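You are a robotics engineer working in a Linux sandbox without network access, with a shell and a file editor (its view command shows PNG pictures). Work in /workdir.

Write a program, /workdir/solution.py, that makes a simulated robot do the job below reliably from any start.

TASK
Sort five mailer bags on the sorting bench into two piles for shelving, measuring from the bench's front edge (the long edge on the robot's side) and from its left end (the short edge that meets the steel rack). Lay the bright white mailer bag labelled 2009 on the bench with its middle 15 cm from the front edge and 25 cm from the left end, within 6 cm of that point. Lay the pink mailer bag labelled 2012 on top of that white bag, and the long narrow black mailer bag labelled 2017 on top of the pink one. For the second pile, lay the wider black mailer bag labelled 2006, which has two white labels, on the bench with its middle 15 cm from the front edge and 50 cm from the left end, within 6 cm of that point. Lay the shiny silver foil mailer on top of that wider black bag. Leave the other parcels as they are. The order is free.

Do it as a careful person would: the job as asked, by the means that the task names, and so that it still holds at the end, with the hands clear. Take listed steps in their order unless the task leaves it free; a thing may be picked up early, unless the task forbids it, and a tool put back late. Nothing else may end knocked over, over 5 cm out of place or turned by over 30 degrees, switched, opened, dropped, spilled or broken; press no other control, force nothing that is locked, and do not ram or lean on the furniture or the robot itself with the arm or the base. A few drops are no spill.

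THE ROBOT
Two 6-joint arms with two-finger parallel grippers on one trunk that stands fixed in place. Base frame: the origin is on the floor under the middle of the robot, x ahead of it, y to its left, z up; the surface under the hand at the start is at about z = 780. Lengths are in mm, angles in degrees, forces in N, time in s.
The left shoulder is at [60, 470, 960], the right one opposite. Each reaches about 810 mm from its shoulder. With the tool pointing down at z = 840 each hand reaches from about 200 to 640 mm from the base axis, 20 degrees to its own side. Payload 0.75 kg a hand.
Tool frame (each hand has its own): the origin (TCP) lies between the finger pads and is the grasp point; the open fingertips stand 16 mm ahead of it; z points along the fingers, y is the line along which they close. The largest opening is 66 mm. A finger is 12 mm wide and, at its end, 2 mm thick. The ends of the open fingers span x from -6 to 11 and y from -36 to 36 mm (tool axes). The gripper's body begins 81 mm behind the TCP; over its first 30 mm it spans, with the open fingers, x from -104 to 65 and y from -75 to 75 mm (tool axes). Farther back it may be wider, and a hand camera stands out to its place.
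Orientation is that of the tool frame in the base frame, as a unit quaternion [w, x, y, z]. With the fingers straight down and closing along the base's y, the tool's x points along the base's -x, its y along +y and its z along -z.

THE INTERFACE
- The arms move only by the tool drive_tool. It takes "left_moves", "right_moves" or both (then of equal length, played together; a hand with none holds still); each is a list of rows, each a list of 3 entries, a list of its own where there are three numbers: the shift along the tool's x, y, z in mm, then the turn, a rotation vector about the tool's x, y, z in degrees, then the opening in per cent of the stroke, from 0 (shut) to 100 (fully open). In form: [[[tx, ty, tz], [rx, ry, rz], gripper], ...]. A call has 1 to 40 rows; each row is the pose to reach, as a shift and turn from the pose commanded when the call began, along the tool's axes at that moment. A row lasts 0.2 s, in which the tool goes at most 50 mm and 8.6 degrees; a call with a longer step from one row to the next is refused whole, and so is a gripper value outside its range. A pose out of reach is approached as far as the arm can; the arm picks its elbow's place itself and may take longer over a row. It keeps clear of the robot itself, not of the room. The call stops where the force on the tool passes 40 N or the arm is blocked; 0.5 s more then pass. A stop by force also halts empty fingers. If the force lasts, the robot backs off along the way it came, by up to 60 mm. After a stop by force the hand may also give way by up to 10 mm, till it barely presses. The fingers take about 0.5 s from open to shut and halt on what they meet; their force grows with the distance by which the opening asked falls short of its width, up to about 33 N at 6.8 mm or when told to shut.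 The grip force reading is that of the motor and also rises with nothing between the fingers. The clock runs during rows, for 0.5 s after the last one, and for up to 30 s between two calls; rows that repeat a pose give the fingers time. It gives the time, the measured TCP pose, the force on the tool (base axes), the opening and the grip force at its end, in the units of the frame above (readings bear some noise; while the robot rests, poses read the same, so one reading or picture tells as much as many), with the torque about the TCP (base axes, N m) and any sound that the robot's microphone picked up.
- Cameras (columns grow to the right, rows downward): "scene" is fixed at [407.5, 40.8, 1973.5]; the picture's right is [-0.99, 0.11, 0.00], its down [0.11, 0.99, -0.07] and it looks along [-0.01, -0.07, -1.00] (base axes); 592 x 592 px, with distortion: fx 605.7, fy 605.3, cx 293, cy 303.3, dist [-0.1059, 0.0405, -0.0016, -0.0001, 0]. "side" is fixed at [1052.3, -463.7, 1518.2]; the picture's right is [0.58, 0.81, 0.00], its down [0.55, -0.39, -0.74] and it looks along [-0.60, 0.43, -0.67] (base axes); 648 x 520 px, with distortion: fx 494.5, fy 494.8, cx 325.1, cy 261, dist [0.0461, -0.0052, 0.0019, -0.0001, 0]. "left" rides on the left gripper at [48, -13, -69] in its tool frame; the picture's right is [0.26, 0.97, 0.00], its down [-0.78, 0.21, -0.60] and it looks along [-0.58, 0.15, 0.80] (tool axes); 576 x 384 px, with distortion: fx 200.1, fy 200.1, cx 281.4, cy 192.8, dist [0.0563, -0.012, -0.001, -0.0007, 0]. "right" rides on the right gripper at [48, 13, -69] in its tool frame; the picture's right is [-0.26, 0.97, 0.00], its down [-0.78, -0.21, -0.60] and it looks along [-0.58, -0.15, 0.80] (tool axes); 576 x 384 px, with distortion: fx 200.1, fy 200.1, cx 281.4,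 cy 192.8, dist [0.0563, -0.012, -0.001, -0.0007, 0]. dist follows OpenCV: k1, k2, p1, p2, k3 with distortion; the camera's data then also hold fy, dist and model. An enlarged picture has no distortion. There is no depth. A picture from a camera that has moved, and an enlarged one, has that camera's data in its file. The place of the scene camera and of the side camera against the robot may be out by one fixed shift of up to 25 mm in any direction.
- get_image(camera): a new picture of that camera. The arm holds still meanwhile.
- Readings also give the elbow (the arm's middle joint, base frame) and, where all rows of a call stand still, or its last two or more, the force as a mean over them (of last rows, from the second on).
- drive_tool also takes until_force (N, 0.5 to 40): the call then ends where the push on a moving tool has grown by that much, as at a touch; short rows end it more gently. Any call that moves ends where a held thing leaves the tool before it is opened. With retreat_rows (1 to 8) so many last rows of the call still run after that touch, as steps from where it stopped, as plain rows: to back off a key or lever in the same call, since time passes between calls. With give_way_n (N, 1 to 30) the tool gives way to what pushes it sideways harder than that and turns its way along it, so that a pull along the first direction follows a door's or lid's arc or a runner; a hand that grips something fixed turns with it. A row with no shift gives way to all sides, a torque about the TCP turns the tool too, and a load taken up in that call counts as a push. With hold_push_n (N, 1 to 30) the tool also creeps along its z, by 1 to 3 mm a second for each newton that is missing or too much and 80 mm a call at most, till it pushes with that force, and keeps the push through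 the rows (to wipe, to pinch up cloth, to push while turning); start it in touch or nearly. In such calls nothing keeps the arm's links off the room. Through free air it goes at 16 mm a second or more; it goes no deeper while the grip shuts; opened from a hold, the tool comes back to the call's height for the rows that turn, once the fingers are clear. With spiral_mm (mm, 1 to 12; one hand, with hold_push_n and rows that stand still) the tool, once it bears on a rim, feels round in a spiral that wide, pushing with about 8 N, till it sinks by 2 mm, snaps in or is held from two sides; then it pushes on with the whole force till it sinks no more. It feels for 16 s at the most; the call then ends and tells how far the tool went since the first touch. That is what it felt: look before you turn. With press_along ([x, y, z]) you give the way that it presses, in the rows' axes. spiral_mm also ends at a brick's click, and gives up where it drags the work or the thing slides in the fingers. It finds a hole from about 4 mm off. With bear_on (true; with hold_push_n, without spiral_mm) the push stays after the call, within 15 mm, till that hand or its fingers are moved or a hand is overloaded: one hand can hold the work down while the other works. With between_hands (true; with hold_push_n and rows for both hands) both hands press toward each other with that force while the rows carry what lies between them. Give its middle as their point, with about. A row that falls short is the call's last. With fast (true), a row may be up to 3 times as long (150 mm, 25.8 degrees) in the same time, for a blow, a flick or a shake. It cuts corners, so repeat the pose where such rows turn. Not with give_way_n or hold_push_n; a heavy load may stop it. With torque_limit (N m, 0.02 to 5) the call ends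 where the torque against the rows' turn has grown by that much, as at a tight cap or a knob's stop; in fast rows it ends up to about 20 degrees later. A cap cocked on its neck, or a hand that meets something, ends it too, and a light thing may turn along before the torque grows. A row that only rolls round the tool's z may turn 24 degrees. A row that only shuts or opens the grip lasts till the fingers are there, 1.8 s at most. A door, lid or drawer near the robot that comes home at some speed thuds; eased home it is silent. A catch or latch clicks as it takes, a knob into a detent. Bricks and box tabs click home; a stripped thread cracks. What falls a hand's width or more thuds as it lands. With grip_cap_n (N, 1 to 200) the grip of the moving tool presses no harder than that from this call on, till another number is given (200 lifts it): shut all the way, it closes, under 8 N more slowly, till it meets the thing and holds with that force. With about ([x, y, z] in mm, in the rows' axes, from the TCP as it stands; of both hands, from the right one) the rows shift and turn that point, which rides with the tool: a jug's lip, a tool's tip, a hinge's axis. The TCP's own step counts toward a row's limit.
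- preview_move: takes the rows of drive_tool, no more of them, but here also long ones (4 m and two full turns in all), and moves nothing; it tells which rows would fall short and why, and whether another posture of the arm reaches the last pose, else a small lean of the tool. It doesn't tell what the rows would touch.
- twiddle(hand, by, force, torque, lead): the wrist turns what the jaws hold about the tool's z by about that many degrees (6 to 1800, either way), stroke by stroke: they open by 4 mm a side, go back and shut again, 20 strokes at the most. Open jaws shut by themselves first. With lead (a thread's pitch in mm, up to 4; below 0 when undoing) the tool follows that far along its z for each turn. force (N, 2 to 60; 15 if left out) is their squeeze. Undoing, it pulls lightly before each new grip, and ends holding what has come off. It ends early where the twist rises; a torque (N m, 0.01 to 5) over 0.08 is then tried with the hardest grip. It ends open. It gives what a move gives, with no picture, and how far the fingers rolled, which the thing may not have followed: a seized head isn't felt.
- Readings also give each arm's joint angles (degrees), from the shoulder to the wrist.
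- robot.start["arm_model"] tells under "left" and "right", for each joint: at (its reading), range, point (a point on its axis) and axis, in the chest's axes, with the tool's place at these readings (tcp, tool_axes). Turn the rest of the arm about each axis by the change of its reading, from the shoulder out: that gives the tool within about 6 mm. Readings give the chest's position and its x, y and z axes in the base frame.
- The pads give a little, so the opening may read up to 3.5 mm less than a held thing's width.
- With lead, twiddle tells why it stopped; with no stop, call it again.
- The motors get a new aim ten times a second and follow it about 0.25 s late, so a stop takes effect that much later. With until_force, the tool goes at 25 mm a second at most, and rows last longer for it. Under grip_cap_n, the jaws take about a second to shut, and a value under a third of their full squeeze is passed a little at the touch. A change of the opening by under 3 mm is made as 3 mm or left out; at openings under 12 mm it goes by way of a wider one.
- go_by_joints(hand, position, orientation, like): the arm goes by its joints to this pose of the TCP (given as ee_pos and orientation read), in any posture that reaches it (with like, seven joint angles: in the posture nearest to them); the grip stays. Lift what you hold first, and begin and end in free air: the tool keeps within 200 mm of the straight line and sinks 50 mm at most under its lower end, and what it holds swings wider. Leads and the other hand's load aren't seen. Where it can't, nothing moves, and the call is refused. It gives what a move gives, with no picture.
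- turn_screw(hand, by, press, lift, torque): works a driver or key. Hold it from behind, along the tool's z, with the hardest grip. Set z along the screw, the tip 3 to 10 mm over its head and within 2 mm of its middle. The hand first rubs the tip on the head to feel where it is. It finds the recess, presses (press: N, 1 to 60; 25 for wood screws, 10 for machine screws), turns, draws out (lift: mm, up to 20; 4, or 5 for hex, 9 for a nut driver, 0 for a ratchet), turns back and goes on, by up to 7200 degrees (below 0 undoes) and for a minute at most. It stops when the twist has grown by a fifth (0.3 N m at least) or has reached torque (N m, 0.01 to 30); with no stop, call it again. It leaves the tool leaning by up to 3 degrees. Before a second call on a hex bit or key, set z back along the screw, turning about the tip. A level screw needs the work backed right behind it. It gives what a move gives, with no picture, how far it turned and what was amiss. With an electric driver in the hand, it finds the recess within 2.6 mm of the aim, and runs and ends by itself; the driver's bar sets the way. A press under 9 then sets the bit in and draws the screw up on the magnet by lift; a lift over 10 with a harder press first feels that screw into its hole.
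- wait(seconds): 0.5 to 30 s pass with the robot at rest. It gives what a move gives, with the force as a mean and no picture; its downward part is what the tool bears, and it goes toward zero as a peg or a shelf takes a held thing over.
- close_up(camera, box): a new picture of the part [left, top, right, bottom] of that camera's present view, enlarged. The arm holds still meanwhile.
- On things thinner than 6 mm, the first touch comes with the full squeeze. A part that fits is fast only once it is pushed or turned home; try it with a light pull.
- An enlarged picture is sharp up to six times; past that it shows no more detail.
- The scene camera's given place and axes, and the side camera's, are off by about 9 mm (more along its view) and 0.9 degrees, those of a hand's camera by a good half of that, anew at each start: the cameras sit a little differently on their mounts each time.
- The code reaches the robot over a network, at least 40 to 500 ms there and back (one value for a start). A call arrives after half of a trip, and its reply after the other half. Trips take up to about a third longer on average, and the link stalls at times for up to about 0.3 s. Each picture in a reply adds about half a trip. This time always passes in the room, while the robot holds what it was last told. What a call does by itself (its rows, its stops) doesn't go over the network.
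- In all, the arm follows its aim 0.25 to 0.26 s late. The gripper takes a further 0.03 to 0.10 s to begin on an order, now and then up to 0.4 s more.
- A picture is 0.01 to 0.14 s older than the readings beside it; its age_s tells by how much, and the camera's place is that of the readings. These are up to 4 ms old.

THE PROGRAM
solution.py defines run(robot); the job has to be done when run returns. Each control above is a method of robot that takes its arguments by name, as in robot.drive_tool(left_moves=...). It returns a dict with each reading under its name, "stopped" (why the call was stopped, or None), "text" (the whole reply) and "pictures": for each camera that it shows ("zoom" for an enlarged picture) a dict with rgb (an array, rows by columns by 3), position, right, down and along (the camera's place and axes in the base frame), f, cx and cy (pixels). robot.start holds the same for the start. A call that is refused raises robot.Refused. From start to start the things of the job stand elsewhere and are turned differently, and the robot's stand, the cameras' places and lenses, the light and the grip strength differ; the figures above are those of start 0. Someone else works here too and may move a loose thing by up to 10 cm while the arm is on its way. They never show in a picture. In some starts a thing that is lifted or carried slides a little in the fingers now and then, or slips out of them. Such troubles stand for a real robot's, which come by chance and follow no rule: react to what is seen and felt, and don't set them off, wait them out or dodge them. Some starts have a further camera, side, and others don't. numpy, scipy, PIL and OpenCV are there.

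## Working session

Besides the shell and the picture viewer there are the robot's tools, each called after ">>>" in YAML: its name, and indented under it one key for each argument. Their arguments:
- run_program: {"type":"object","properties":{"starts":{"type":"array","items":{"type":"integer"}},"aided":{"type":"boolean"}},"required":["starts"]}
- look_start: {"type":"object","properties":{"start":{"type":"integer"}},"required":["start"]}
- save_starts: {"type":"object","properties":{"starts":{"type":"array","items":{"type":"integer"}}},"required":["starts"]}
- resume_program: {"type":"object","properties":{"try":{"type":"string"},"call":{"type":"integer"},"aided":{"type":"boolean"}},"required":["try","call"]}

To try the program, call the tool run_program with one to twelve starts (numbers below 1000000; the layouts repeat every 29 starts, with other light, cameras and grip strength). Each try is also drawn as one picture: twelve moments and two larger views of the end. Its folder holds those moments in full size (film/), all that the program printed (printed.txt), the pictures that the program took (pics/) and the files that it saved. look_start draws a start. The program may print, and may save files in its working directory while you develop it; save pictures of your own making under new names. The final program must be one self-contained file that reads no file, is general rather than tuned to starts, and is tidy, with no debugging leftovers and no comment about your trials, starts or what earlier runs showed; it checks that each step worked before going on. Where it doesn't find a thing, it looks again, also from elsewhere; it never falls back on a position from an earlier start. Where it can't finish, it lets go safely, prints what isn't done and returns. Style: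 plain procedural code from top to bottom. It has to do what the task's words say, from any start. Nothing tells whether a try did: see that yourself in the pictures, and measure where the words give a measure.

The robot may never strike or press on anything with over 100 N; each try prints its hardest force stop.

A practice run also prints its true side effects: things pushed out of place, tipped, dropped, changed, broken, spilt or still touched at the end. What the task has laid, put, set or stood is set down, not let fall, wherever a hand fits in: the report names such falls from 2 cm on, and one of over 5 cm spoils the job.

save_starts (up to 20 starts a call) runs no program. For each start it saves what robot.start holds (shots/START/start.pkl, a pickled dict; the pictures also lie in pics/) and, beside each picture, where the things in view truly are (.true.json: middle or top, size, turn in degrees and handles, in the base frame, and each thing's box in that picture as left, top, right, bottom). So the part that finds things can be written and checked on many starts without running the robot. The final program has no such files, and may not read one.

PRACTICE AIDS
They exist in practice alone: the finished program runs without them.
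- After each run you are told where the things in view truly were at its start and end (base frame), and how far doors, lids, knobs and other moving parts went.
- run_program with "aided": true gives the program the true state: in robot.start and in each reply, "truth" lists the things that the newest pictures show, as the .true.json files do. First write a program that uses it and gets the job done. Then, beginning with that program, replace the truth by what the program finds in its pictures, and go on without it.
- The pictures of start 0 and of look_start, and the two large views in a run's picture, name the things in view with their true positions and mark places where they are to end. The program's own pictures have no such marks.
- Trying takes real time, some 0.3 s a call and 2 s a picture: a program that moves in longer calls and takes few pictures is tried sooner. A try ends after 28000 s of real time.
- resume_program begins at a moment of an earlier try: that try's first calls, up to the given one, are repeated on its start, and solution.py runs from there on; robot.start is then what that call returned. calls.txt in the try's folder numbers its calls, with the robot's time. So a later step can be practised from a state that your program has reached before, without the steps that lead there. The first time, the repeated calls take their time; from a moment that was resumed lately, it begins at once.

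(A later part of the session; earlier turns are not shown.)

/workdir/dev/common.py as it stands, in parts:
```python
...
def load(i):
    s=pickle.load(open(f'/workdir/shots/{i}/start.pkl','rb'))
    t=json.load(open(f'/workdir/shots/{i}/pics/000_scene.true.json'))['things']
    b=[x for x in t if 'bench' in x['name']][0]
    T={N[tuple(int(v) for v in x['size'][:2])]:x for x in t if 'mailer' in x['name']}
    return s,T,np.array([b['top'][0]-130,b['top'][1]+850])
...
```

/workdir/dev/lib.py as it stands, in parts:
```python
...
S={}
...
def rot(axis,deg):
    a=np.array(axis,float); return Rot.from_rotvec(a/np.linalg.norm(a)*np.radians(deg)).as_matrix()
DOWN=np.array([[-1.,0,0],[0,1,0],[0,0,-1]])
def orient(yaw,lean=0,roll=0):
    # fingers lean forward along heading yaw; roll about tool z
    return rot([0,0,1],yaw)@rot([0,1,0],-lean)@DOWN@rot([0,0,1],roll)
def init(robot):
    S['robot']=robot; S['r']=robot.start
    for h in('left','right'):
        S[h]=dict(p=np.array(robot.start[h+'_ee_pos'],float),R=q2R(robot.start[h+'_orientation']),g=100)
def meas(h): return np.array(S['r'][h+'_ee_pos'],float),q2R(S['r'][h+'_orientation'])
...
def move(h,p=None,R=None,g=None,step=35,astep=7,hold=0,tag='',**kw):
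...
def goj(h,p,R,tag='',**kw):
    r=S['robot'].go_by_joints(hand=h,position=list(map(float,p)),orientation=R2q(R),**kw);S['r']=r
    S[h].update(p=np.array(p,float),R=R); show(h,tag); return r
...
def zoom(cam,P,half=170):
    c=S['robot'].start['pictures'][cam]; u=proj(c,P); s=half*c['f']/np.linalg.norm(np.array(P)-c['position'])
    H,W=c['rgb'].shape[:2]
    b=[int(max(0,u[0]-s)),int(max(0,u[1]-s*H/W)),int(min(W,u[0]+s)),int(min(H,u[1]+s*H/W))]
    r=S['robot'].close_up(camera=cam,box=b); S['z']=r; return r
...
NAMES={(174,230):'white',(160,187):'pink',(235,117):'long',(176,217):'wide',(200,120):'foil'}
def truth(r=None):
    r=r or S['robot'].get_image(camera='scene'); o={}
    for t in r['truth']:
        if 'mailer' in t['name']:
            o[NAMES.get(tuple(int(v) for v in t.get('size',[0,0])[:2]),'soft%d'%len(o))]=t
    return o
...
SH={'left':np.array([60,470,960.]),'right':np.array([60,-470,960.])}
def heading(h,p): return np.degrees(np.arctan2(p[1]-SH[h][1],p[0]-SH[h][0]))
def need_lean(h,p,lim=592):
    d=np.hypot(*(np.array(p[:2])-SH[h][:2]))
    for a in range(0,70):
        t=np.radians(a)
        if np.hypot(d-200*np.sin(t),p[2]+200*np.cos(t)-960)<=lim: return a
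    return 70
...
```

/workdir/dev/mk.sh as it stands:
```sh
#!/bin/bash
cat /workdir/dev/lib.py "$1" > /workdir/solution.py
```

View /workdir/dev/sheet.png

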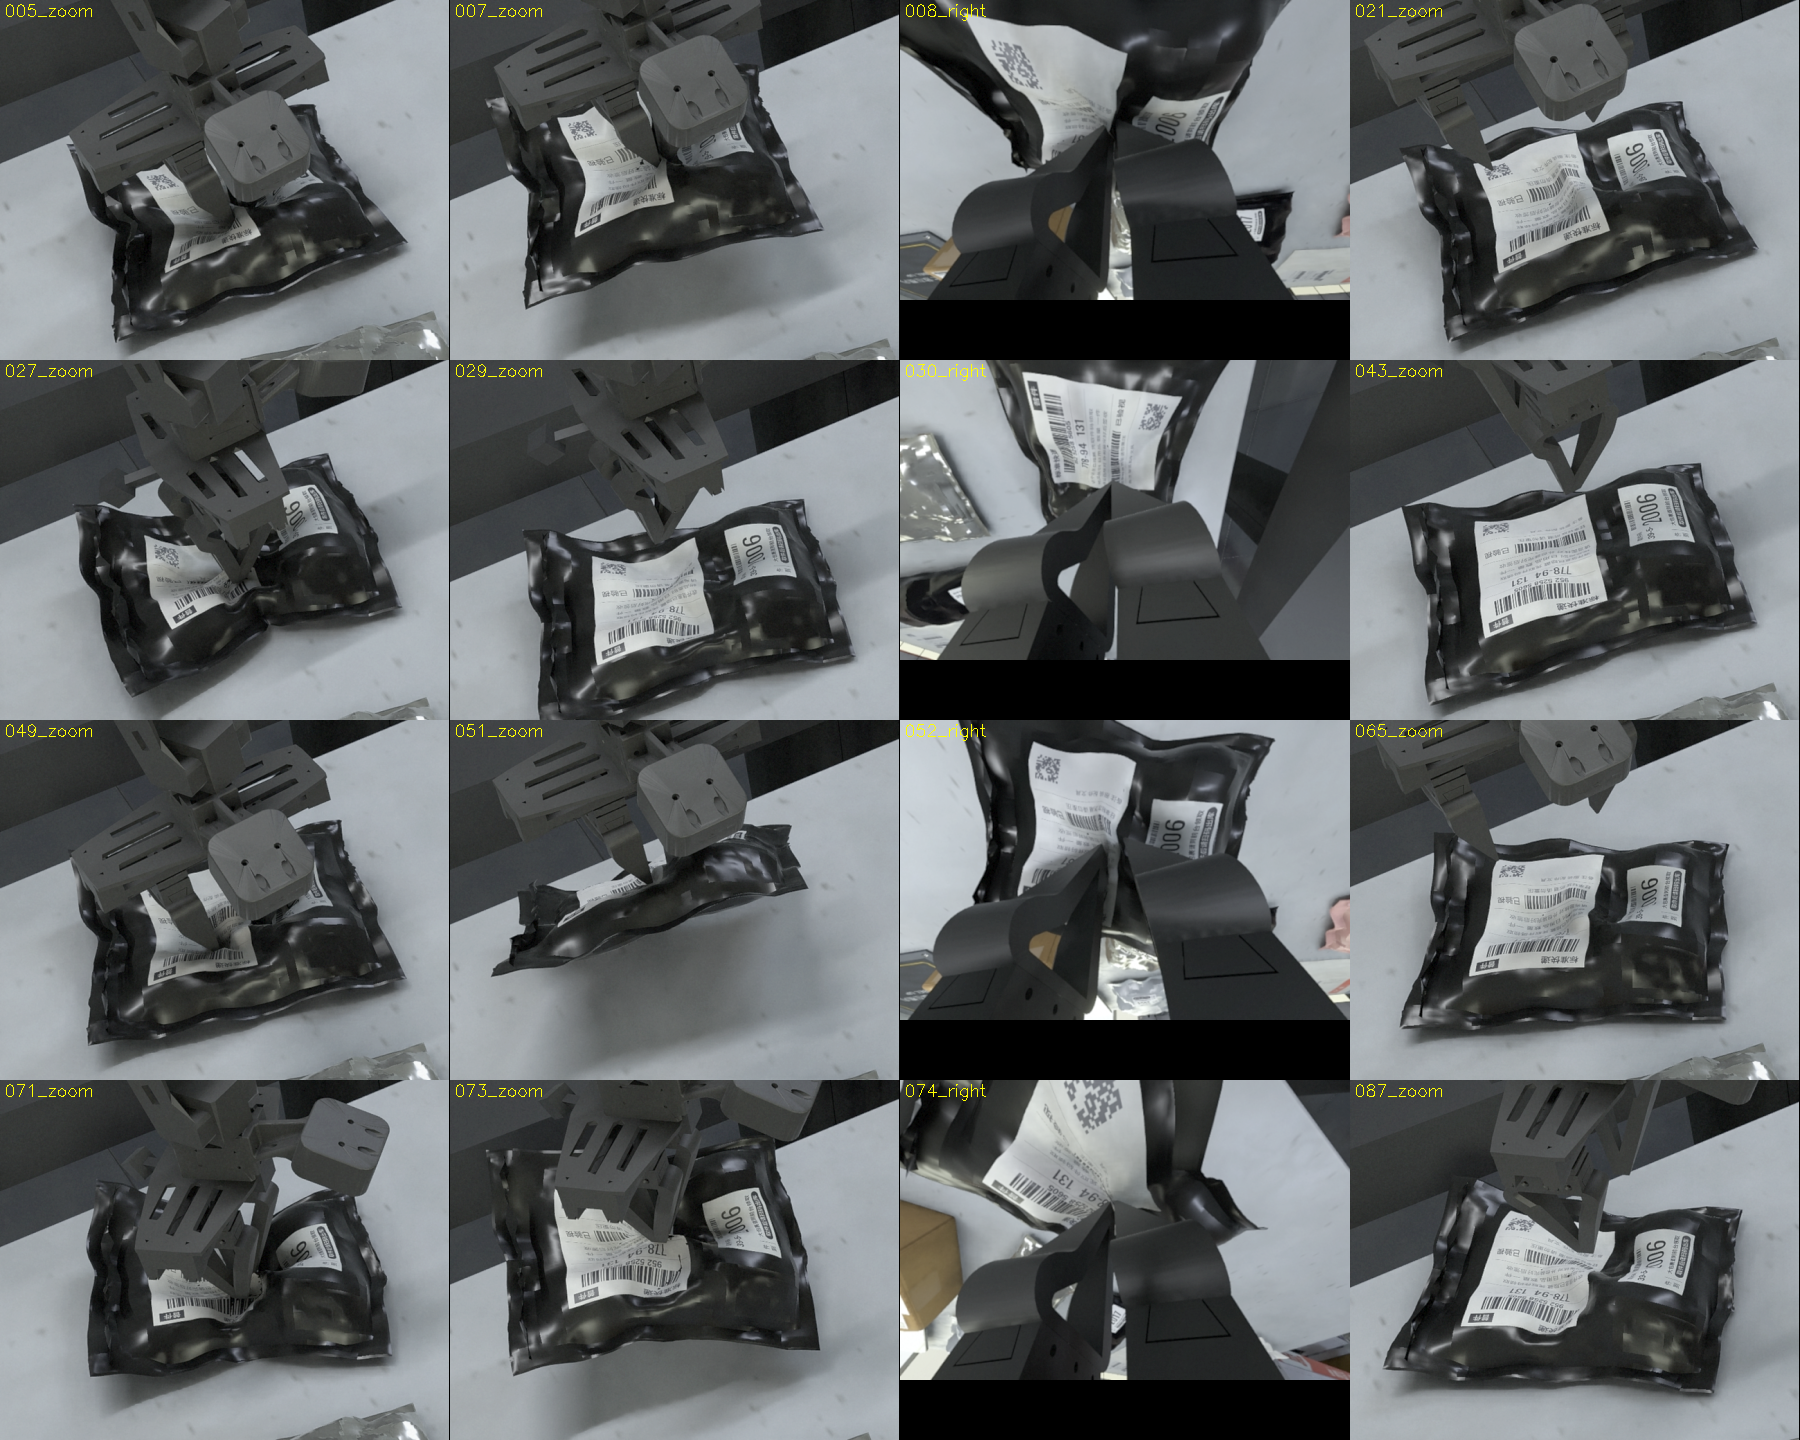

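```bash
cd /workdir; python3 - <<'EOF'
import pickle
ids={}
for i in range(40):
    s=pickle.load(open(f'shots/{i}/start.pkl','rb')); ids[i]=[round(float(v)) for v in s['pictures']['scene']['position']]
open('dev/lib.py','a').write('IDS='+repr(ids)+'''
def start_id(robot):
    p=robot.start['pictures']['scene']['position']; return min(IDS,key=lambda i:np.linalg.norm(p-IDS[i]))
DIM={'white':(212,152,90-7),'pink':(165,132,90+13),'long':(230,108,0),'wide':(202,162,87),'foil':(190,118,0)}
ORDER=['white','pink','long','wide','foil']
def bag(name):
    # centre, long axis heading, length, width
    r=S['robot'].wait(seconds=0.5) if 'last' not in S else S['r']
    ts=[t for t in r['truth'] if 'mailer' in t['name']]
    t=ts[ORDER.index(name)] if len(ts)==5 else None
    if 'corners' in t:
        c=np.array(t['corners'],float); e1=(c[1]-c[0]+c[2]-c[3])/2; e2=(c[2]-c[1]+c[3]-c[0])/2
        if np.linalg.norm(e1)<np.linalg.norm(e2): e1,e2=e2,e1
        yaw=np.degrees(np.arctan2(e1[1],e1[0]))
    else: yaw=t['yaw']+DIM[name][2]
    return np.array(t['centre'],float),yaw,t
def brief(name):
    S['last']=1; c,yaw,t=bag(name); del S['last']
    cz=[int(v[2]-780) for v in t.get('corners',[])]
    return f"[{c[0]:.0f},{c[1]:.0f},{c[2]-780:.0f}|{min(cz) if cz else ''}..{max(cz) if cz else ''}]"
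def ik(h,p,R):
    w=np.array(p)-200*R[:,2]-SH[h]; a=np.arctan2(w[1],w[0]); r=np.hypot(w[0],w[1]); d=np.linalg.norm(w)
    dd=min(d,605.9)
    e=np.pi-np.arccos((306**2+300**2-dd*dd)/(2*306*300)); b=np.arccos((306**2+dd*dd-300**2)/(2*306*dd))
    up=np.arctan2(w[2],r)+b; fo=up-e
    F=rot([0,0,1],np.degrees(a))@rot([0,1,0],-np.degrees(fo))
    M=F.T@R@np.array([[0,0,-1],[0,1,0],[1,0,0.]]).T.T
    z=F.T@R[:,2]; q6=np.degrees(np.arccos(np.clip(z[0],-1,1))); q5=np.degrees(np.arctan2(z[1],-z[2]))
    y=(F@rot([1,0,0],q5)@rot([0,1,0],q6)).T@R[:,1]; q7=np.degrees(np.arctan2(y[2],y[1]))
    return d,np.array([np.degrees(a),78.7-np.degrees(up),np.degrees(e)+11.3,q5,q6,q7])
QUIET=[False]
_show=show
def show(h,tag=''):
    if not QUIET[0] or S['r']['stopped']: 
        r=S['r'];p,R=meas(h)
        if QUIET[0]: print('   STOP',tag,h,r['stopped'][:90],p)
        else: _show(h,tag)
''')
EOF
cat > dev/e4.py <<'EOF'
import time
K=np.array([0,0,1.])
def edge_R(az,tilt,sign):
    a=np.array([np.cos(np.radians(az)),np.sin(np.radians(az)),0]);t=np.radians(tilt)
    z=a*np.sin(t)-K*np.cos(t); u=a*np.cos(t)+K*np.sin(t); y=sign*u
    return np.stack([np.cross(y,z),y,z],1),a,u
def run(robot):
    init(robot); QUIET[0]=True; t0=time.time()
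    sid=start_id(robot)
    tilt,ins={3:(0,-5),4:(25,0),10:(40,15),13:(52,25)}[sid]
    print('start',sid,'tilt',tilt,'ins',ins)
    for name,h in [('wide','right'),('foil','right'),('long','right'),('pink','left')]:
        c,yaw,t=bag(name); L,W,_=DIM[name]
        hd=heading(h,c)
        k=min(range(4),key=lambda k:abs((yaw+90*k-hd+180)%360-180)); az=yaw+90*k; half=(L if k%2==0 else W)/2
        R,a,u=edge_R(az,tilt,-1 if h=='right' else 1)
        def tcp(ins,z): return np.array([c[0],c[1],780+z])-a*(half-ins)+33*u-16*R[:,2]
        d,q=ik(h,tcp(ins,0),R)
        if d>603: print(name,'too far',d); continue
        out=min(ins,-10) if tilt>10 else ins
        top=tcp(out,90)-a*20
        move(h,[*top[:2],1000] if ik(h,[*top[:2],1000],R)[0]<600 else top+[0,0,40],R,100,step=45,astep=8,tag='over')
        goj(h,top,R)
        move(h,tcp(out,-3),R,100,step=15,hold=1,tag='down')
        if ins!=out: move(h,tcp(ins,-3),R,100,step=10,hold=1,tag='in')
        o=f"{name} k{k} q{q.round()} err{meas(h)[0]-S[h]['p']} F{S['r'][h+'_contact_force'][2]} c{c} {brief(name)}"
        zoom('side',c,170)
        move(h,None,None,0,hold=1,tag='shut'); o+=f"\n    shut {S['r'][h+'_opening']} {brief(name)}"
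        G=S[h]['p']
        move(h,G+[0,0,120]-a*20,R,0,step=20,tag='lift'); o+=f" lift {S['r'][h+'_opening']} {brief(name)}"
        zoom('side',c+[0,0,50],170)
        for i in range(3):
            if S['r'][h+'_opening']==0: break
            S['r']=robot.wait(seconds=2); o+=f" {S['r'][h+'_opening']}"
        o+=brief(name); zoom('side',c+[0,0,50],170)
        if name=='wide': move(h,S[h]['p']+[-20,190,0],R,0,step=30,tag='carry'); G=G+[-20,190,0]; o+=f" carry {S['r'][h+'_opening']}"
        move(h,G+[0,0,8],R,0,step=20,tag='lower'); o+=f" low {S['r'][h+'_opening']} {brief(name)}"
        move(h,None,None,60,tag='open')
        move(h,G+[0,0,30]-R[:,2]*70,R,100,step=20,tag='up'); o+=f" off {brief(name)}"
        move(h,[*(0.85*S[h]['p'][:2]+0.15*SH[h][:2]),980],R,100,step=45,tag='up2')
        print(o)
    print('real',time.time()-t0)
EOF
dev/mk.sh dev/e4.py
```

```text
(no output)
```

>>> run_program:
  starts: [3,4,10,13]
  aided: true

```text
start 3: the program crashed; ended at 32 s after 19 calls; force stops 0; side effects: mailer is still touched; mailer is still touched; mailer bag was let fall 4 cm into its place; picture: runs/008_start3/film.png
truly, at the start (base frame, mm): mailer bag middle [622.0, 278.0, 807.0], turned -90.0 degrees; sorting bench front top [365.0, -450.0, 780.0], turned -90.0 degrees; mailer bag middle [633.0, 82.0, 800.0], turned 99.0 degrees; mailer bag middle [616.0, -124.0, 805.0], turned 0.0 degrees; mailer bag middle [379.0, -301.0, 803.0], turned 0.0 degrees; foil mailer middle [602.0, -302.0, 799.0], turned 174.0 degrees; parcel box middle [600.0, -475.0, 815.0], turned -84.0 degrees; parcel box middle [740.0, 680.0, 1179.0], turned -92.0 degrees
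truly, at the end (base frame, mm): mailer bag middle [622.0, 278.0, 807.0], turned -90.0 degrees; sorting bench front top [365.0, -450.0, 780.0], turned -90.0 degrees; mailer bag middle [633.0, 82.0, 800.0], turned 99.0 degrees; mailer bag middle [616.0, -124.0, 805.0], turned 0.0 degrees; mailer bag middle [278.0, -277.0, 796.0]; foil mailer middle [604.0, -303.0, 794.0]; parcel box middle [600.0, -475.0, 815.0], turned -84.0 degrees; parcel box middle [610.0, -615.0, 810.0], turned -94.0 degrees; mailer bag middle [873.0, -325.0, 801.0], turned -90.0 degrees; flat kitchen scale tare button middle [774.0, -585.0, 799.0], slid to -0.0 (shut 0.0, open 2.0); flat kitchen scale middle [860.0, -530.0, 789.0], turned -90.0 degrees; parcel box middle [740.0, 680.0, 1179.0], turned -92.0 degrees
truly, parts that move: flat kitchen scale tare button slides from 0 (shut) to 2 (open) mm: -0 at the start, -0 to -0 on the way, -0 at the end
start 3 tilt 0 ins -5
   STOP carry right stopped in row 1 (right hand): the held thing left the tool; the commanded pose is now the [ 301.9 -293.7  903.6]
wide k3 q[ 33.  15. 128.   0.  37. -54.] err[-1.1  1.7  4.9] F16.3 c[ 379. -301.  803.] [381,-299,17|8..42]
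    shut 1.4 [365,-300,16|5..36] lift 1.0 [337,-304,92|53..146] 0.0[278,-277,16|3..38] carry 0.0 low 0.0 [278,-277,16|6..38] off [278,-277,16|6..38]
Traceback (most recent call last):
  File "solution.py", line 155, in run
    o=f"{name} k{k} q{q.round()} err{meas(h)[0]-S[h]['p']} F{S['r'][h+'_contact_force'][2]} c{c} {brief(name)}"
                                                                                                  ~~~~~^^^^^^
  File "solution.py", line 110, in brief
    S['last']=1; c,yaw,t=bag(name); del S['last']
                         ~~~^^^^^^
  File "solution.py", line 103, in bag
    if 'corners' in t:
       ^^^^^^^^^^^^^^
TypeError: argument of type 'NoneType' is not iterable

start 4: the program crashed; ended at 32 s after 20 calls; force stops 2, the hardest at 44 N; side effects: mailer is still touched; mailer bag was let fall 3 cm into its place; picture: runs/008_start4/film.png
truly, at the start (base frame, mm): mailer bag middle [622.0, 278.0, 807.0], turned -90.0 degrees; sorting bench front top [365.0, -450.0, 780.0], turned -90.0 degrees; mailer bag middle [610.0, 75.0, 800.0], turned -90.0 degrees; mailer bag middle [616.0, -124.0, 805.0], turned 0.0 degrees; mailer bag middle [411.0, -315.0, 803.0], turned 180.0 degrees; foil mailer middle [629.0, -270.0, 799.0], turned 177.0 degrees; parcel box middle [600.0, -475.0, 815.0], turned -84.0 degrees; parcel box middle [740.0, 680.0, 1179.0], turned -92.0 degrees
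truly, at the end (base frame, mm): mailer bag middle [622.0, 278.0, 807.0], turned -90.0 degrees; sorting bench front top [365.0, -450.0, 780.0], turned -90.0 degrees; mailer bag middle [610.0, 75.0, 800.0], turned -90.0 degrees; mailer bag middle [616.0, -124.0, 805.0], turned 0.0 degrees; mailer bag middle [297.0, -328.0, 795.0]; foil mailer middle [633.0, -269.0, 794.0]; parcel box middle [600.0, -475.0, 815.0], turned -84.0 degrees; mailer bag middle [873.0, -325.0, 801.0], turned -90.0 degrees; parcel box middle [610.0, -615.0, 810.0], turned -94.0 degrees; flat kitchen scale tare button middle [774.0, -585.0, 799.0], slid to -0.0 (shut 0.0, open 2.0); flat kitchen scale middle [860.0, -530.0, 789.0], turned -90.0 degrees; parcel box middle [740.0, 680.0, 1179.0], turned -92.0 degrees
truly, parts that move: flat kitchen scale tare button slides from 0 (shut) to 2 (open) mm: -0 at the start, -0 to -0 on the way, -0 at the end
start 4 tilt 25 ins 0
   STOP in right stopped in row 2 (right hand): the force on the tool passed its limit at 44 N (the reading [ 344.  -311.1  809.6]
   STOP lift right stopped in row 7 (right hand): the held thing left the tool; the commanded pose is now the [ 322.3 -313.8  921.8]
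wide k1 q[ 38.  10. 139. -54.  20.   1.] err[0. 0. 0.] F1.0 c[ 411. -315.  803.] [411,-315,15|5..23]
    shut 1.9 [396,-317,17|4..30] lift 0.0 [297,-328,15|2..24][297,-328,15|2..24] carry 0.0 low 0.0 [297,-328,15|2..24] off [297,-328,15|2..24]
   STOP in right stopped in row 2 (right hand): the force on the tool passed its limit at 40 N (the reading [ 544.9 -265.7  808.5]
Traceback (most recent call last):
  File "solution.py", line 155, in run
    o=f"{name} k{k} q{q.round()} err{meas(h)[0]-S[h]['p']} F{S['r'][h+'_contact_force'][2]} c{c} {brief(name)}"
                                                                                                  ~~~~~^^^^^^
  File "solution.py", line 110, in brief
    S['last']=1; c,yaw,t=bag(name); del S['last']
                         ~~~^^^^^^
  File "solution.py", line 103, in bag
    if 'corners' in t:
       ^^^^^^^^^^^^^^
TypeError: argument of type 'NoneType' is not iterable

start 10: the program crashed; ended at 36 s after 23 calls; force stops 2, the hardest at 48 N; side effects: mailer is still touched; mailer is still touched; mailer bag was let fall 4 cm into its place; picture: runs/008_start10/film.png
truly, at the start (base frame, mm): mailer bag middle [622.0, 278.0, 807.0], turned -90.0 degrees; sorting bench front top [365.0, -450.0, 780.0], turned -90.0 degrees; mailer bag middle [618.0, 68.0, 800.0], turned -90.0 degrees; mailer bag middle [616.0, -124.0, 805.0], turned 0.0 degrees; mailer bag middle [379.0, -265.0, 803.0], turned 4.0 degrees; foil mailer middle [601.0, -290.0, 799.0], turned 0.0 degrees; parcel box middle [600.0, -475.0, 815.0], turned -84.0 degrees; parcel box middle [740.0, 680.0, 1179.0], turned -92.0 degrees
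truly, at the end (base frame, mm): mailer bag middle [622.0, 278.0, 807.0], turned -90.0 degrees; sorting bench front top [365.0, -450.0, 780.0], turned -90.0 degrees; mailer bag middle [618.0, 68.0, 800.0], turned -90.0 degrees; mailer bag middle [616.0, -124.0, 805.0], turned 0.0 degrees; mailer bag middle [278.0, -92.0, 796.0]; foil mailer middle [608.0, -288.0, 794.0]; parcel box middle [600.0, -475.0, 815.0], turned -84.0 degrees; parcel box middle [610.0, -615.0, 810.0], turned -94.0 degrees; mailer bag middle [873.0, -325.0, 801.0], turned -90.0 degrees; flat kitchen scale tare button middle [774.0, -585.0, 799.0], slid to -0.0 (shut 0.0, open 2.0); flat kitchen scale middle [860.0, -530.0, 789.0], turned -90.0 degrees; parcel box middle [740.0, 680.0, 1179.0], turned -92.0 degrees
truly, parts that move: flat kitchen scale tare button slides from 0 (shut) to 2 (open) mm: -0 at the start, -0 to -0 on the way, -0 at the end
start 10 tilt 40 ins 15
   STOP in right stopped in row 3 (right hand): the force on the tool passed its limit at 48 N (the reading [ 301.9 -265.2  813.9]
   STOP lower right stopped in row 4 (right hand): the held thing left the tool; the commanded pose is now the [272.1 -74.3 881.5]
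wide k3 q[ 55.  12. 144. -93.  32.  51.] err[0. 0. 0.] F1.6 c[ 379. -265.  803.] [379,-265,23|..]
    shut 1.3 [384,-263,15|6..25] lift 1.3 [326,-278,65|1..133] 1.0 0.8 0.7[324,-281,65|1..132] carry 0.8 low 0.0 [278,-92,16|6..59] off [278,-92,16|7..58]
   STOP down right stopped in row 8 (right hand): the force on the tool passed its limit at 40 N (the reading [ 506.5 -290.5  815.5]
Traceback (most recent call last):
  File "solution.py", line 155, in run
    o=f"{name} k{k} q{q.round()} err{meas(h)[0]-S[h]['p']} F{S['r'][h+'_contact_force'][2]} c{c} {brief(name)}"
                                                                                                  ~~~~~^^^^^^
  File "solution.py", line 110, in brief
    S['last']=1; c,yaw,t=bag(name); del S['last']
                         ~~~^^^^^^
  File "solution.py", line 103, in bag
    if 'corners' in t:
       ^^^^^^^^^^^^^^
TypeError: argument of type 'NoneType' is not iterable

start 13: the program crashed; ended at 36 s after 20 calls; force stops 1, the hardest at 40 N; side effects: mailer is still touched; picture: runs/008_start13/film.png
truly, at the start (base frame, mm): mailer bag middle [622.0, 278.0, 807.0], turned -90.0 degrees; sorting bench front top [365.0, -450.0, 780.0], turned -90.0 degrees; mailer bag middle [608.0, 76.0, 800.0], turned 87.0 degrees; mailer bag middle [613.0, -140.0, 805.0], turned 175.0 degrees; mailer bag middle [379.0, -301.0, 803.0], turned 0.0 degrees; foil mailer middle [601.0, -290.0, 799.0], turned 0.0 degrees; parcel box middle [740.0, 680.0, 1179.0], turned -92.0 degrees
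truly, at the end (base frame, mm): mailer bag middle [622.0, 278.0, 807.0], turned -90.0 degrees; sorting bench front top [365.0, -450.0, 780.0], turned -90.0 degrees; mailer bag middle [608.0, 76.0, 800.0], turned 87.0 degrees; mailer bag middle [613.0, -140.0, 805.0], turned 175.0 degrees; mailer bag middle [386.0, -298.0, 798.0]; foil mailer middle [601.0, -290.0, 799.0], turned 0.0 degrees; parcel box middle [600.0, -475.0, 815.0], turned -84.0 degrees; parcel box middle [610.0, -615.0, 810.0], turned -94.0 degrees; mailer bag middle [873.0, -325.0, 801.0], turned -90.0 degrees; parcel box middle [740.0, 680.0, 1179.0], turned -92.0 degrees; flat kitchen scale tare button middle [774.0, -585.0, 799.0], slid to -0.0 (shut 0.0, open 2.0); flat kitchen scale middle [860.0, -530.0, 789.0], turned -90.0 degrees
truly, parts that move: flat kitchen scale tare button slides from 0 (shut) to 2 (open) mm: -0 at the start, -0 to -0 on the way, -0 at the end
start 13 tilt 52 ins 25
wide k3 q[  58.   16.  150. -109.   46.   74.] err[-8.5 -3.  28.2] F4.0 c[ 379. -301.  803.] [379,-301,23|..]
    shut 0.0 [379,-301,23|..] lift 0.0 [379,-301,23|..][379,-301,23|..] carry 0.0 low 0.0 [379,-301,23|..] off [379,-301,23|..]
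   STOP in right stopped in row 3 (right hand): the force on the tool passed its limit at 40 N (the reading [ 507.6 -286.8  817.4]
Traceback (most recent call last):
  File "solution.py", line 155, in run
    o=f"{name} k{k} q{q.round()} err{meas(h)[0]-S[h]['p']} F{S['r'][h+'_contact_force'][2]} c{c} {brief(name)}"
                                                                                                  ~~~~~^^^^^^
  File "solution.py", line 110, in brief
    S['last']=1; c,yaw,t=bag(name); del S['last']
                         ~~~^^^^^^
  File "solution.py", line 103, in bag
    if 'corners' in t:
       ^^^^^^^^^^^^^^
TypeError: argument of type 'NoneType' is not iterable
```

```bash
cd /workdir; python3 - <<'EOF'
import cv2,glob,numpy as np
rows=[]
for s in (3,4,10,13):
    fs=sorted(glob.glob(f'runs/008_start{s}/pics/*zoom.png'))[:3]
    rows.append(np.hstack([(255*(cv2.resize(cv2.imread(f),(420,330))/255.)**0.7).astype(np.uint8) for f in fs]))
cv2.imwrite('dev/sheet.png',np.vstack(rows))
EOF
ls -la --time-style=full-iso runs/008*/solution.py | cut -c30-; ls -lad --time-style=full-iso runs/008* | cut -c30-
```

```text
9 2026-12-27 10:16:05.632739825 +0000 runs/008_start10/solution.py
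9 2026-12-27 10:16:08.743430264 +0000 runs/008_start13/solution.py
9 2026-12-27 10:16:06.052879489 +0000 runs/008_start3/solution.py
9 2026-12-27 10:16:07.311912251 +0000 runs/008_start4/solution.py
 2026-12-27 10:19:01.799918716 +0000 runs/008_start10
 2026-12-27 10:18:10.303921028 +0000 runs/008_start13
 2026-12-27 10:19:01.247918740 +0000 runs/008_start3
 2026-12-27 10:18:13.115920902 +0000 runs/008_start4
```

View /workdir/dev/sheet.png

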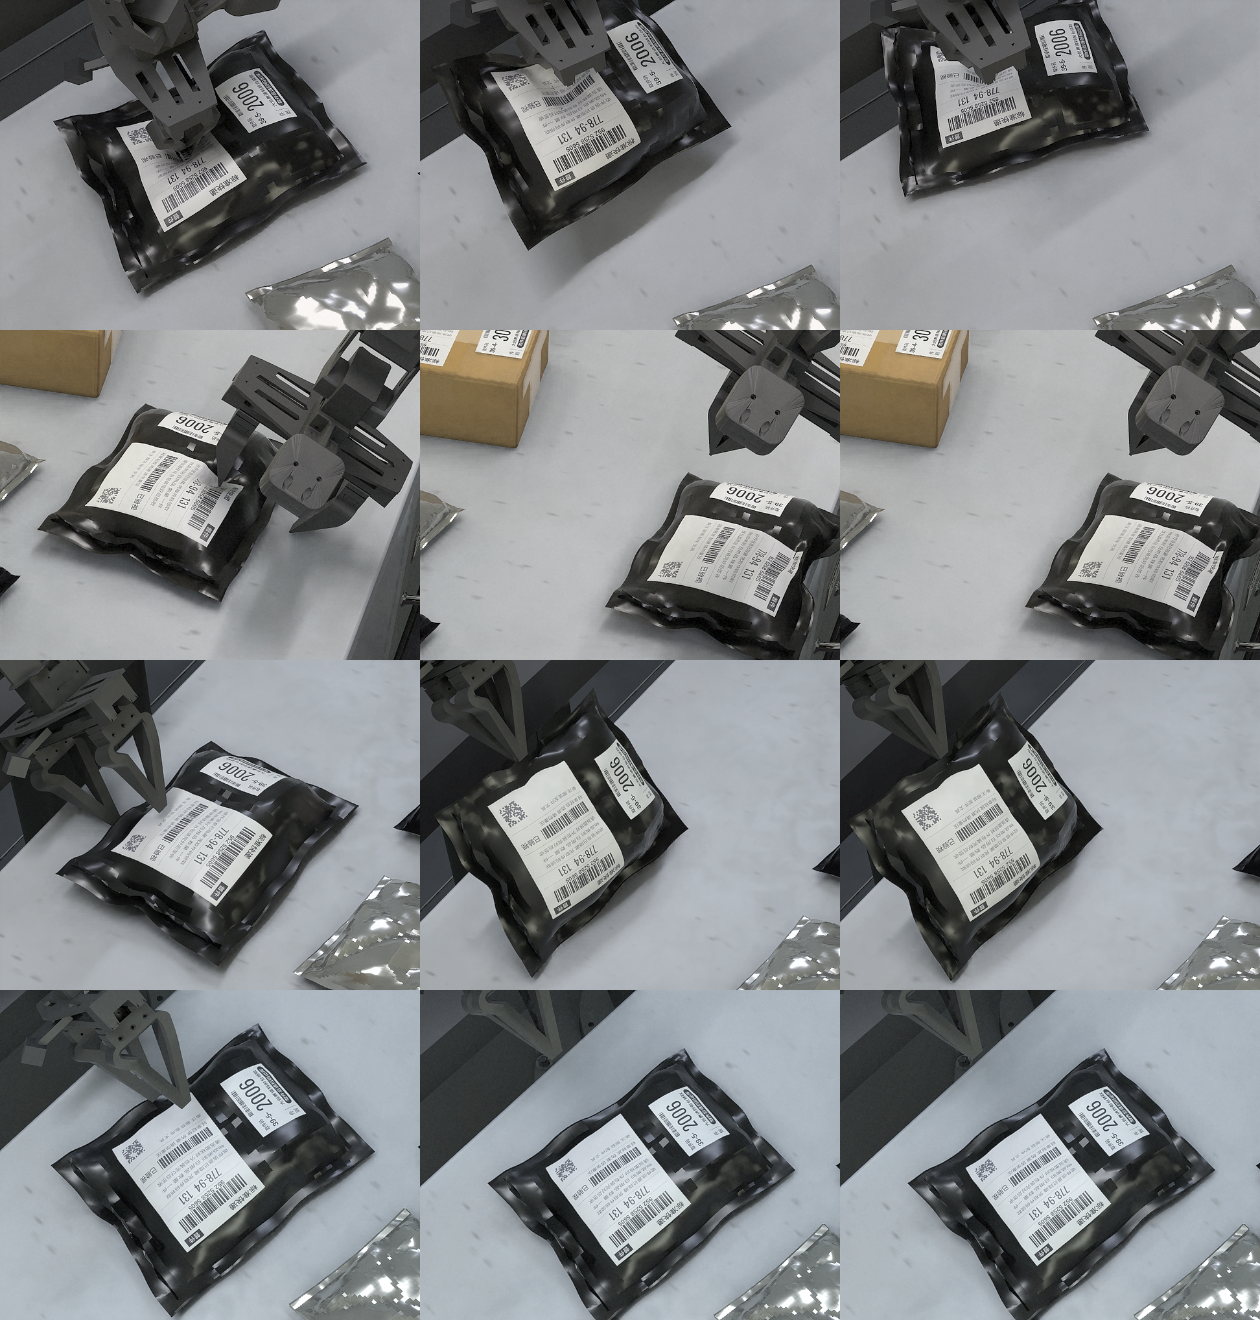

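```bash
cd /workdir; cat >> dev/lib.py <<'EOF'
import json,time
K=np.array([0,0,1.])
def track():
    r=S['r']
    if 'pos' not in S: S['pos']={n:np.array(t['centre'],float) for n,t in truth(S['robot'].start).items() if n in ORDER}; S['tt']={}
    ts=[t for t in r['truth'] if 'mailer' in t['name'] and not(t['centre'][0]>780 and 'size' in t and tuple(int(v) for v in t['size'][:2]) not in NAMES)]
    from scipy.optimize import linear_sum_assignment as lsa
    C=np.array([[np.linalg.norm(np.array(t['centre'])-S['pos'][n])+(1000 if ('foil' in t['name'])!=(n=='foil') else 0)+(1000 if 'size' in t and NAMES.get(tuple(int(v) for v in t['size'][:2]))!=n else 0) for t in ts] for n in ORDER])
    for i,j in zip(*lsa(C)):
        if C[i,j]<900: S['pos'][ORDER[i]]=np.array(ts[j]['centre'],float); S['tt'][ORDER[i]]=ts[j]
def bag(name):
    track(); t=S['tt'][name]
    if 'corners' in t:
        c=np.array(t['corners'],float); e1=(c[1]-c[0]+c[2]-c[3])/2; e2=(c[2]-c[1]+c[3]-c[0])/2
        if np.linalg.norm(e1)<np.linalg.norm(e2): e1,e2=e2,e1
        yaw=np.degrees(np.arctan2(e1[1],e1[0]))
    else: yaw=t['yaw']+DIM[name][2]
    return np.array(t['centre'],float),yaw,t
def log(**k):
    open('log.jsonl','a').write(json.dumps(k,default=lambda o:np.round(o,1).tolist())+'\n')
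def path(h,poses,tag='',**kw):
    c=S[h]; rows=[]
    for p,R,g in poses:
        rows.append([list(map(float,c['R'].T@(np.array(p)-c['p']))),list(map(float,np.degrees(Rot.from_matrix(c['R'].T@R).as_rotvec()))),float(g)])
    r=S['robot'].drive_tool(**{h+'_moves':rows},**kw); S['r']=r
    c.update(p=np.array(poses[-1][0],float),R=poses[-1][1],g=poses[-1][2]); show(h,tag)
    if r['stopped']: c['p'],c['R']=meas(h)
    return r
def show(h,tag=''):
    if not QUIET[0]: _show(h,tag)
    elif S['r']['stopped'] and 'held thing' not in S['r']['stopped']: log(stop=S['r']['stopped'][:90],tag=tag)
EOF
cat > dev/e5.py <<'EOF'
def run(robot):
    init(robot); QUIET[0]=True; t0=time.time()
    sid=start_id(robot)
    V={3:dict(),4:dict(ax=90),10:dict(depth=-8),13:dict(ax=90,depth=-8),12:dict(depth=14),16:dict(ax=90,depth=14),
       23:dict(op=65),25:dict(ax=90,op=65),27:dict(ax=45),9:dict(nclose=10),15:dict(ax=90,nclose=10),5:dict(rise=12)}[sid]
    P=dict(ax=0,depth=0,op=100,nclose=3,rise=0); P.update(V)
    for name,h in [('wide','right'),('foil','right'),('long','right'),('pink','left'),('white','left')]:
      if name=='pink':
          move('right',[250,-500,1020],orient(0),100,step=45,astep=8); move('left',[330,300,1000],orient(-30),100,step=45,astep=8)
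      for rep in range(2):
        c,yaw,t=bag(name); hd=heading(h,c); lean=need_lean(h,[*c[:2],800],598)
        if name=='white': hd=heading(h,c)
        if lean>8 or name=='white' : R=orient(hd,lean)
        else:
            ya=(yaw+P['ax']+90-hd+90)%180-90; R=rot(K,hd)@rot([0,1,0],-lean)@rot(K,ya)@DOWN
        rel=(np.degrees(np.arctan2(R[1,1],R[0,1]))-yaw+90)%180-90
        G=np.array([c[0],c[1],780.])-16*R[:,2]
        back=np.array([np.cos(np.radians(hd)),np.sin(np.radians(hd)),0])
        move(h,G+[0,0,120]-back*15,R,P['op'],step=45,astep=8,tag='over')
        goj(h,G+[0,0,85],R)
        c2,_,_=bag(name)
        if np.linalg.norm(c2-c)>15: log(moved=name,by=c2-c); continue
        move(h,G+[0,0,P['depth']],R,P['op'],step=15,hold=1,tag='press')
        z0=meas(h)[0][2]-G[2]; F0=S['r'][h+'_contact_force'][2]; G=S[h]['p']; T0=S['r']['time']
        n=P['nclose']
        poses=[(G+[0,0,0.3*(i%2)+P['rise']*(i+1)/n],R,0 if n==3 else P['op']*(1-(i+1)/n)) for i in range(n)]+[(G+[0,0,P['rise']+0.5],R,0)]
        top=G+[0,0,85-P['depth']]
        poses+=[(G+(top-G)*(i+1)/3,R,0) for i in range(3)]
        r=path(h,poses); ops=[r[h+'_opening']]; ts=[r['time']-T0]
        _,_,t=bag(name); hang=[t['centre'][2]-780,meas(h)[0][2]-796,[v[2]-780 for v in t.get('corners',[])]]
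        for k in range(4):
            if r['stopped'] or ops[-1]==0: break
            r=path(h,[(top+back*4*((i+1)%2),R,0) for i in range(6)]); ops.append(r[h+'_opening']); ts.append(r['time']-T0)
        log(sid=sid,V=V,name=name,rep=rep,lean=lean,rel=rel,z0=z0,F0=F0,ops=ops,ts=np.array(ts),hang=hang,slip=bool(r['stopped']),gf=r[h+'_grip_force'])
        if ops[-1]>0:
            move(h,G+[0,0,22-P['depth']],R,0,step=25); 
            path(h,[(S[h]['p']+[0,0,0.3*i],R,60) for i in range(3)]+[(S[h]['p']+[0,0,25*i],R,60) for i in (1,2,3,4)])
    print('real',time.time()-t0)
EOF
dev/mk.sh dev/e5.py
```

```text
(no output)
```

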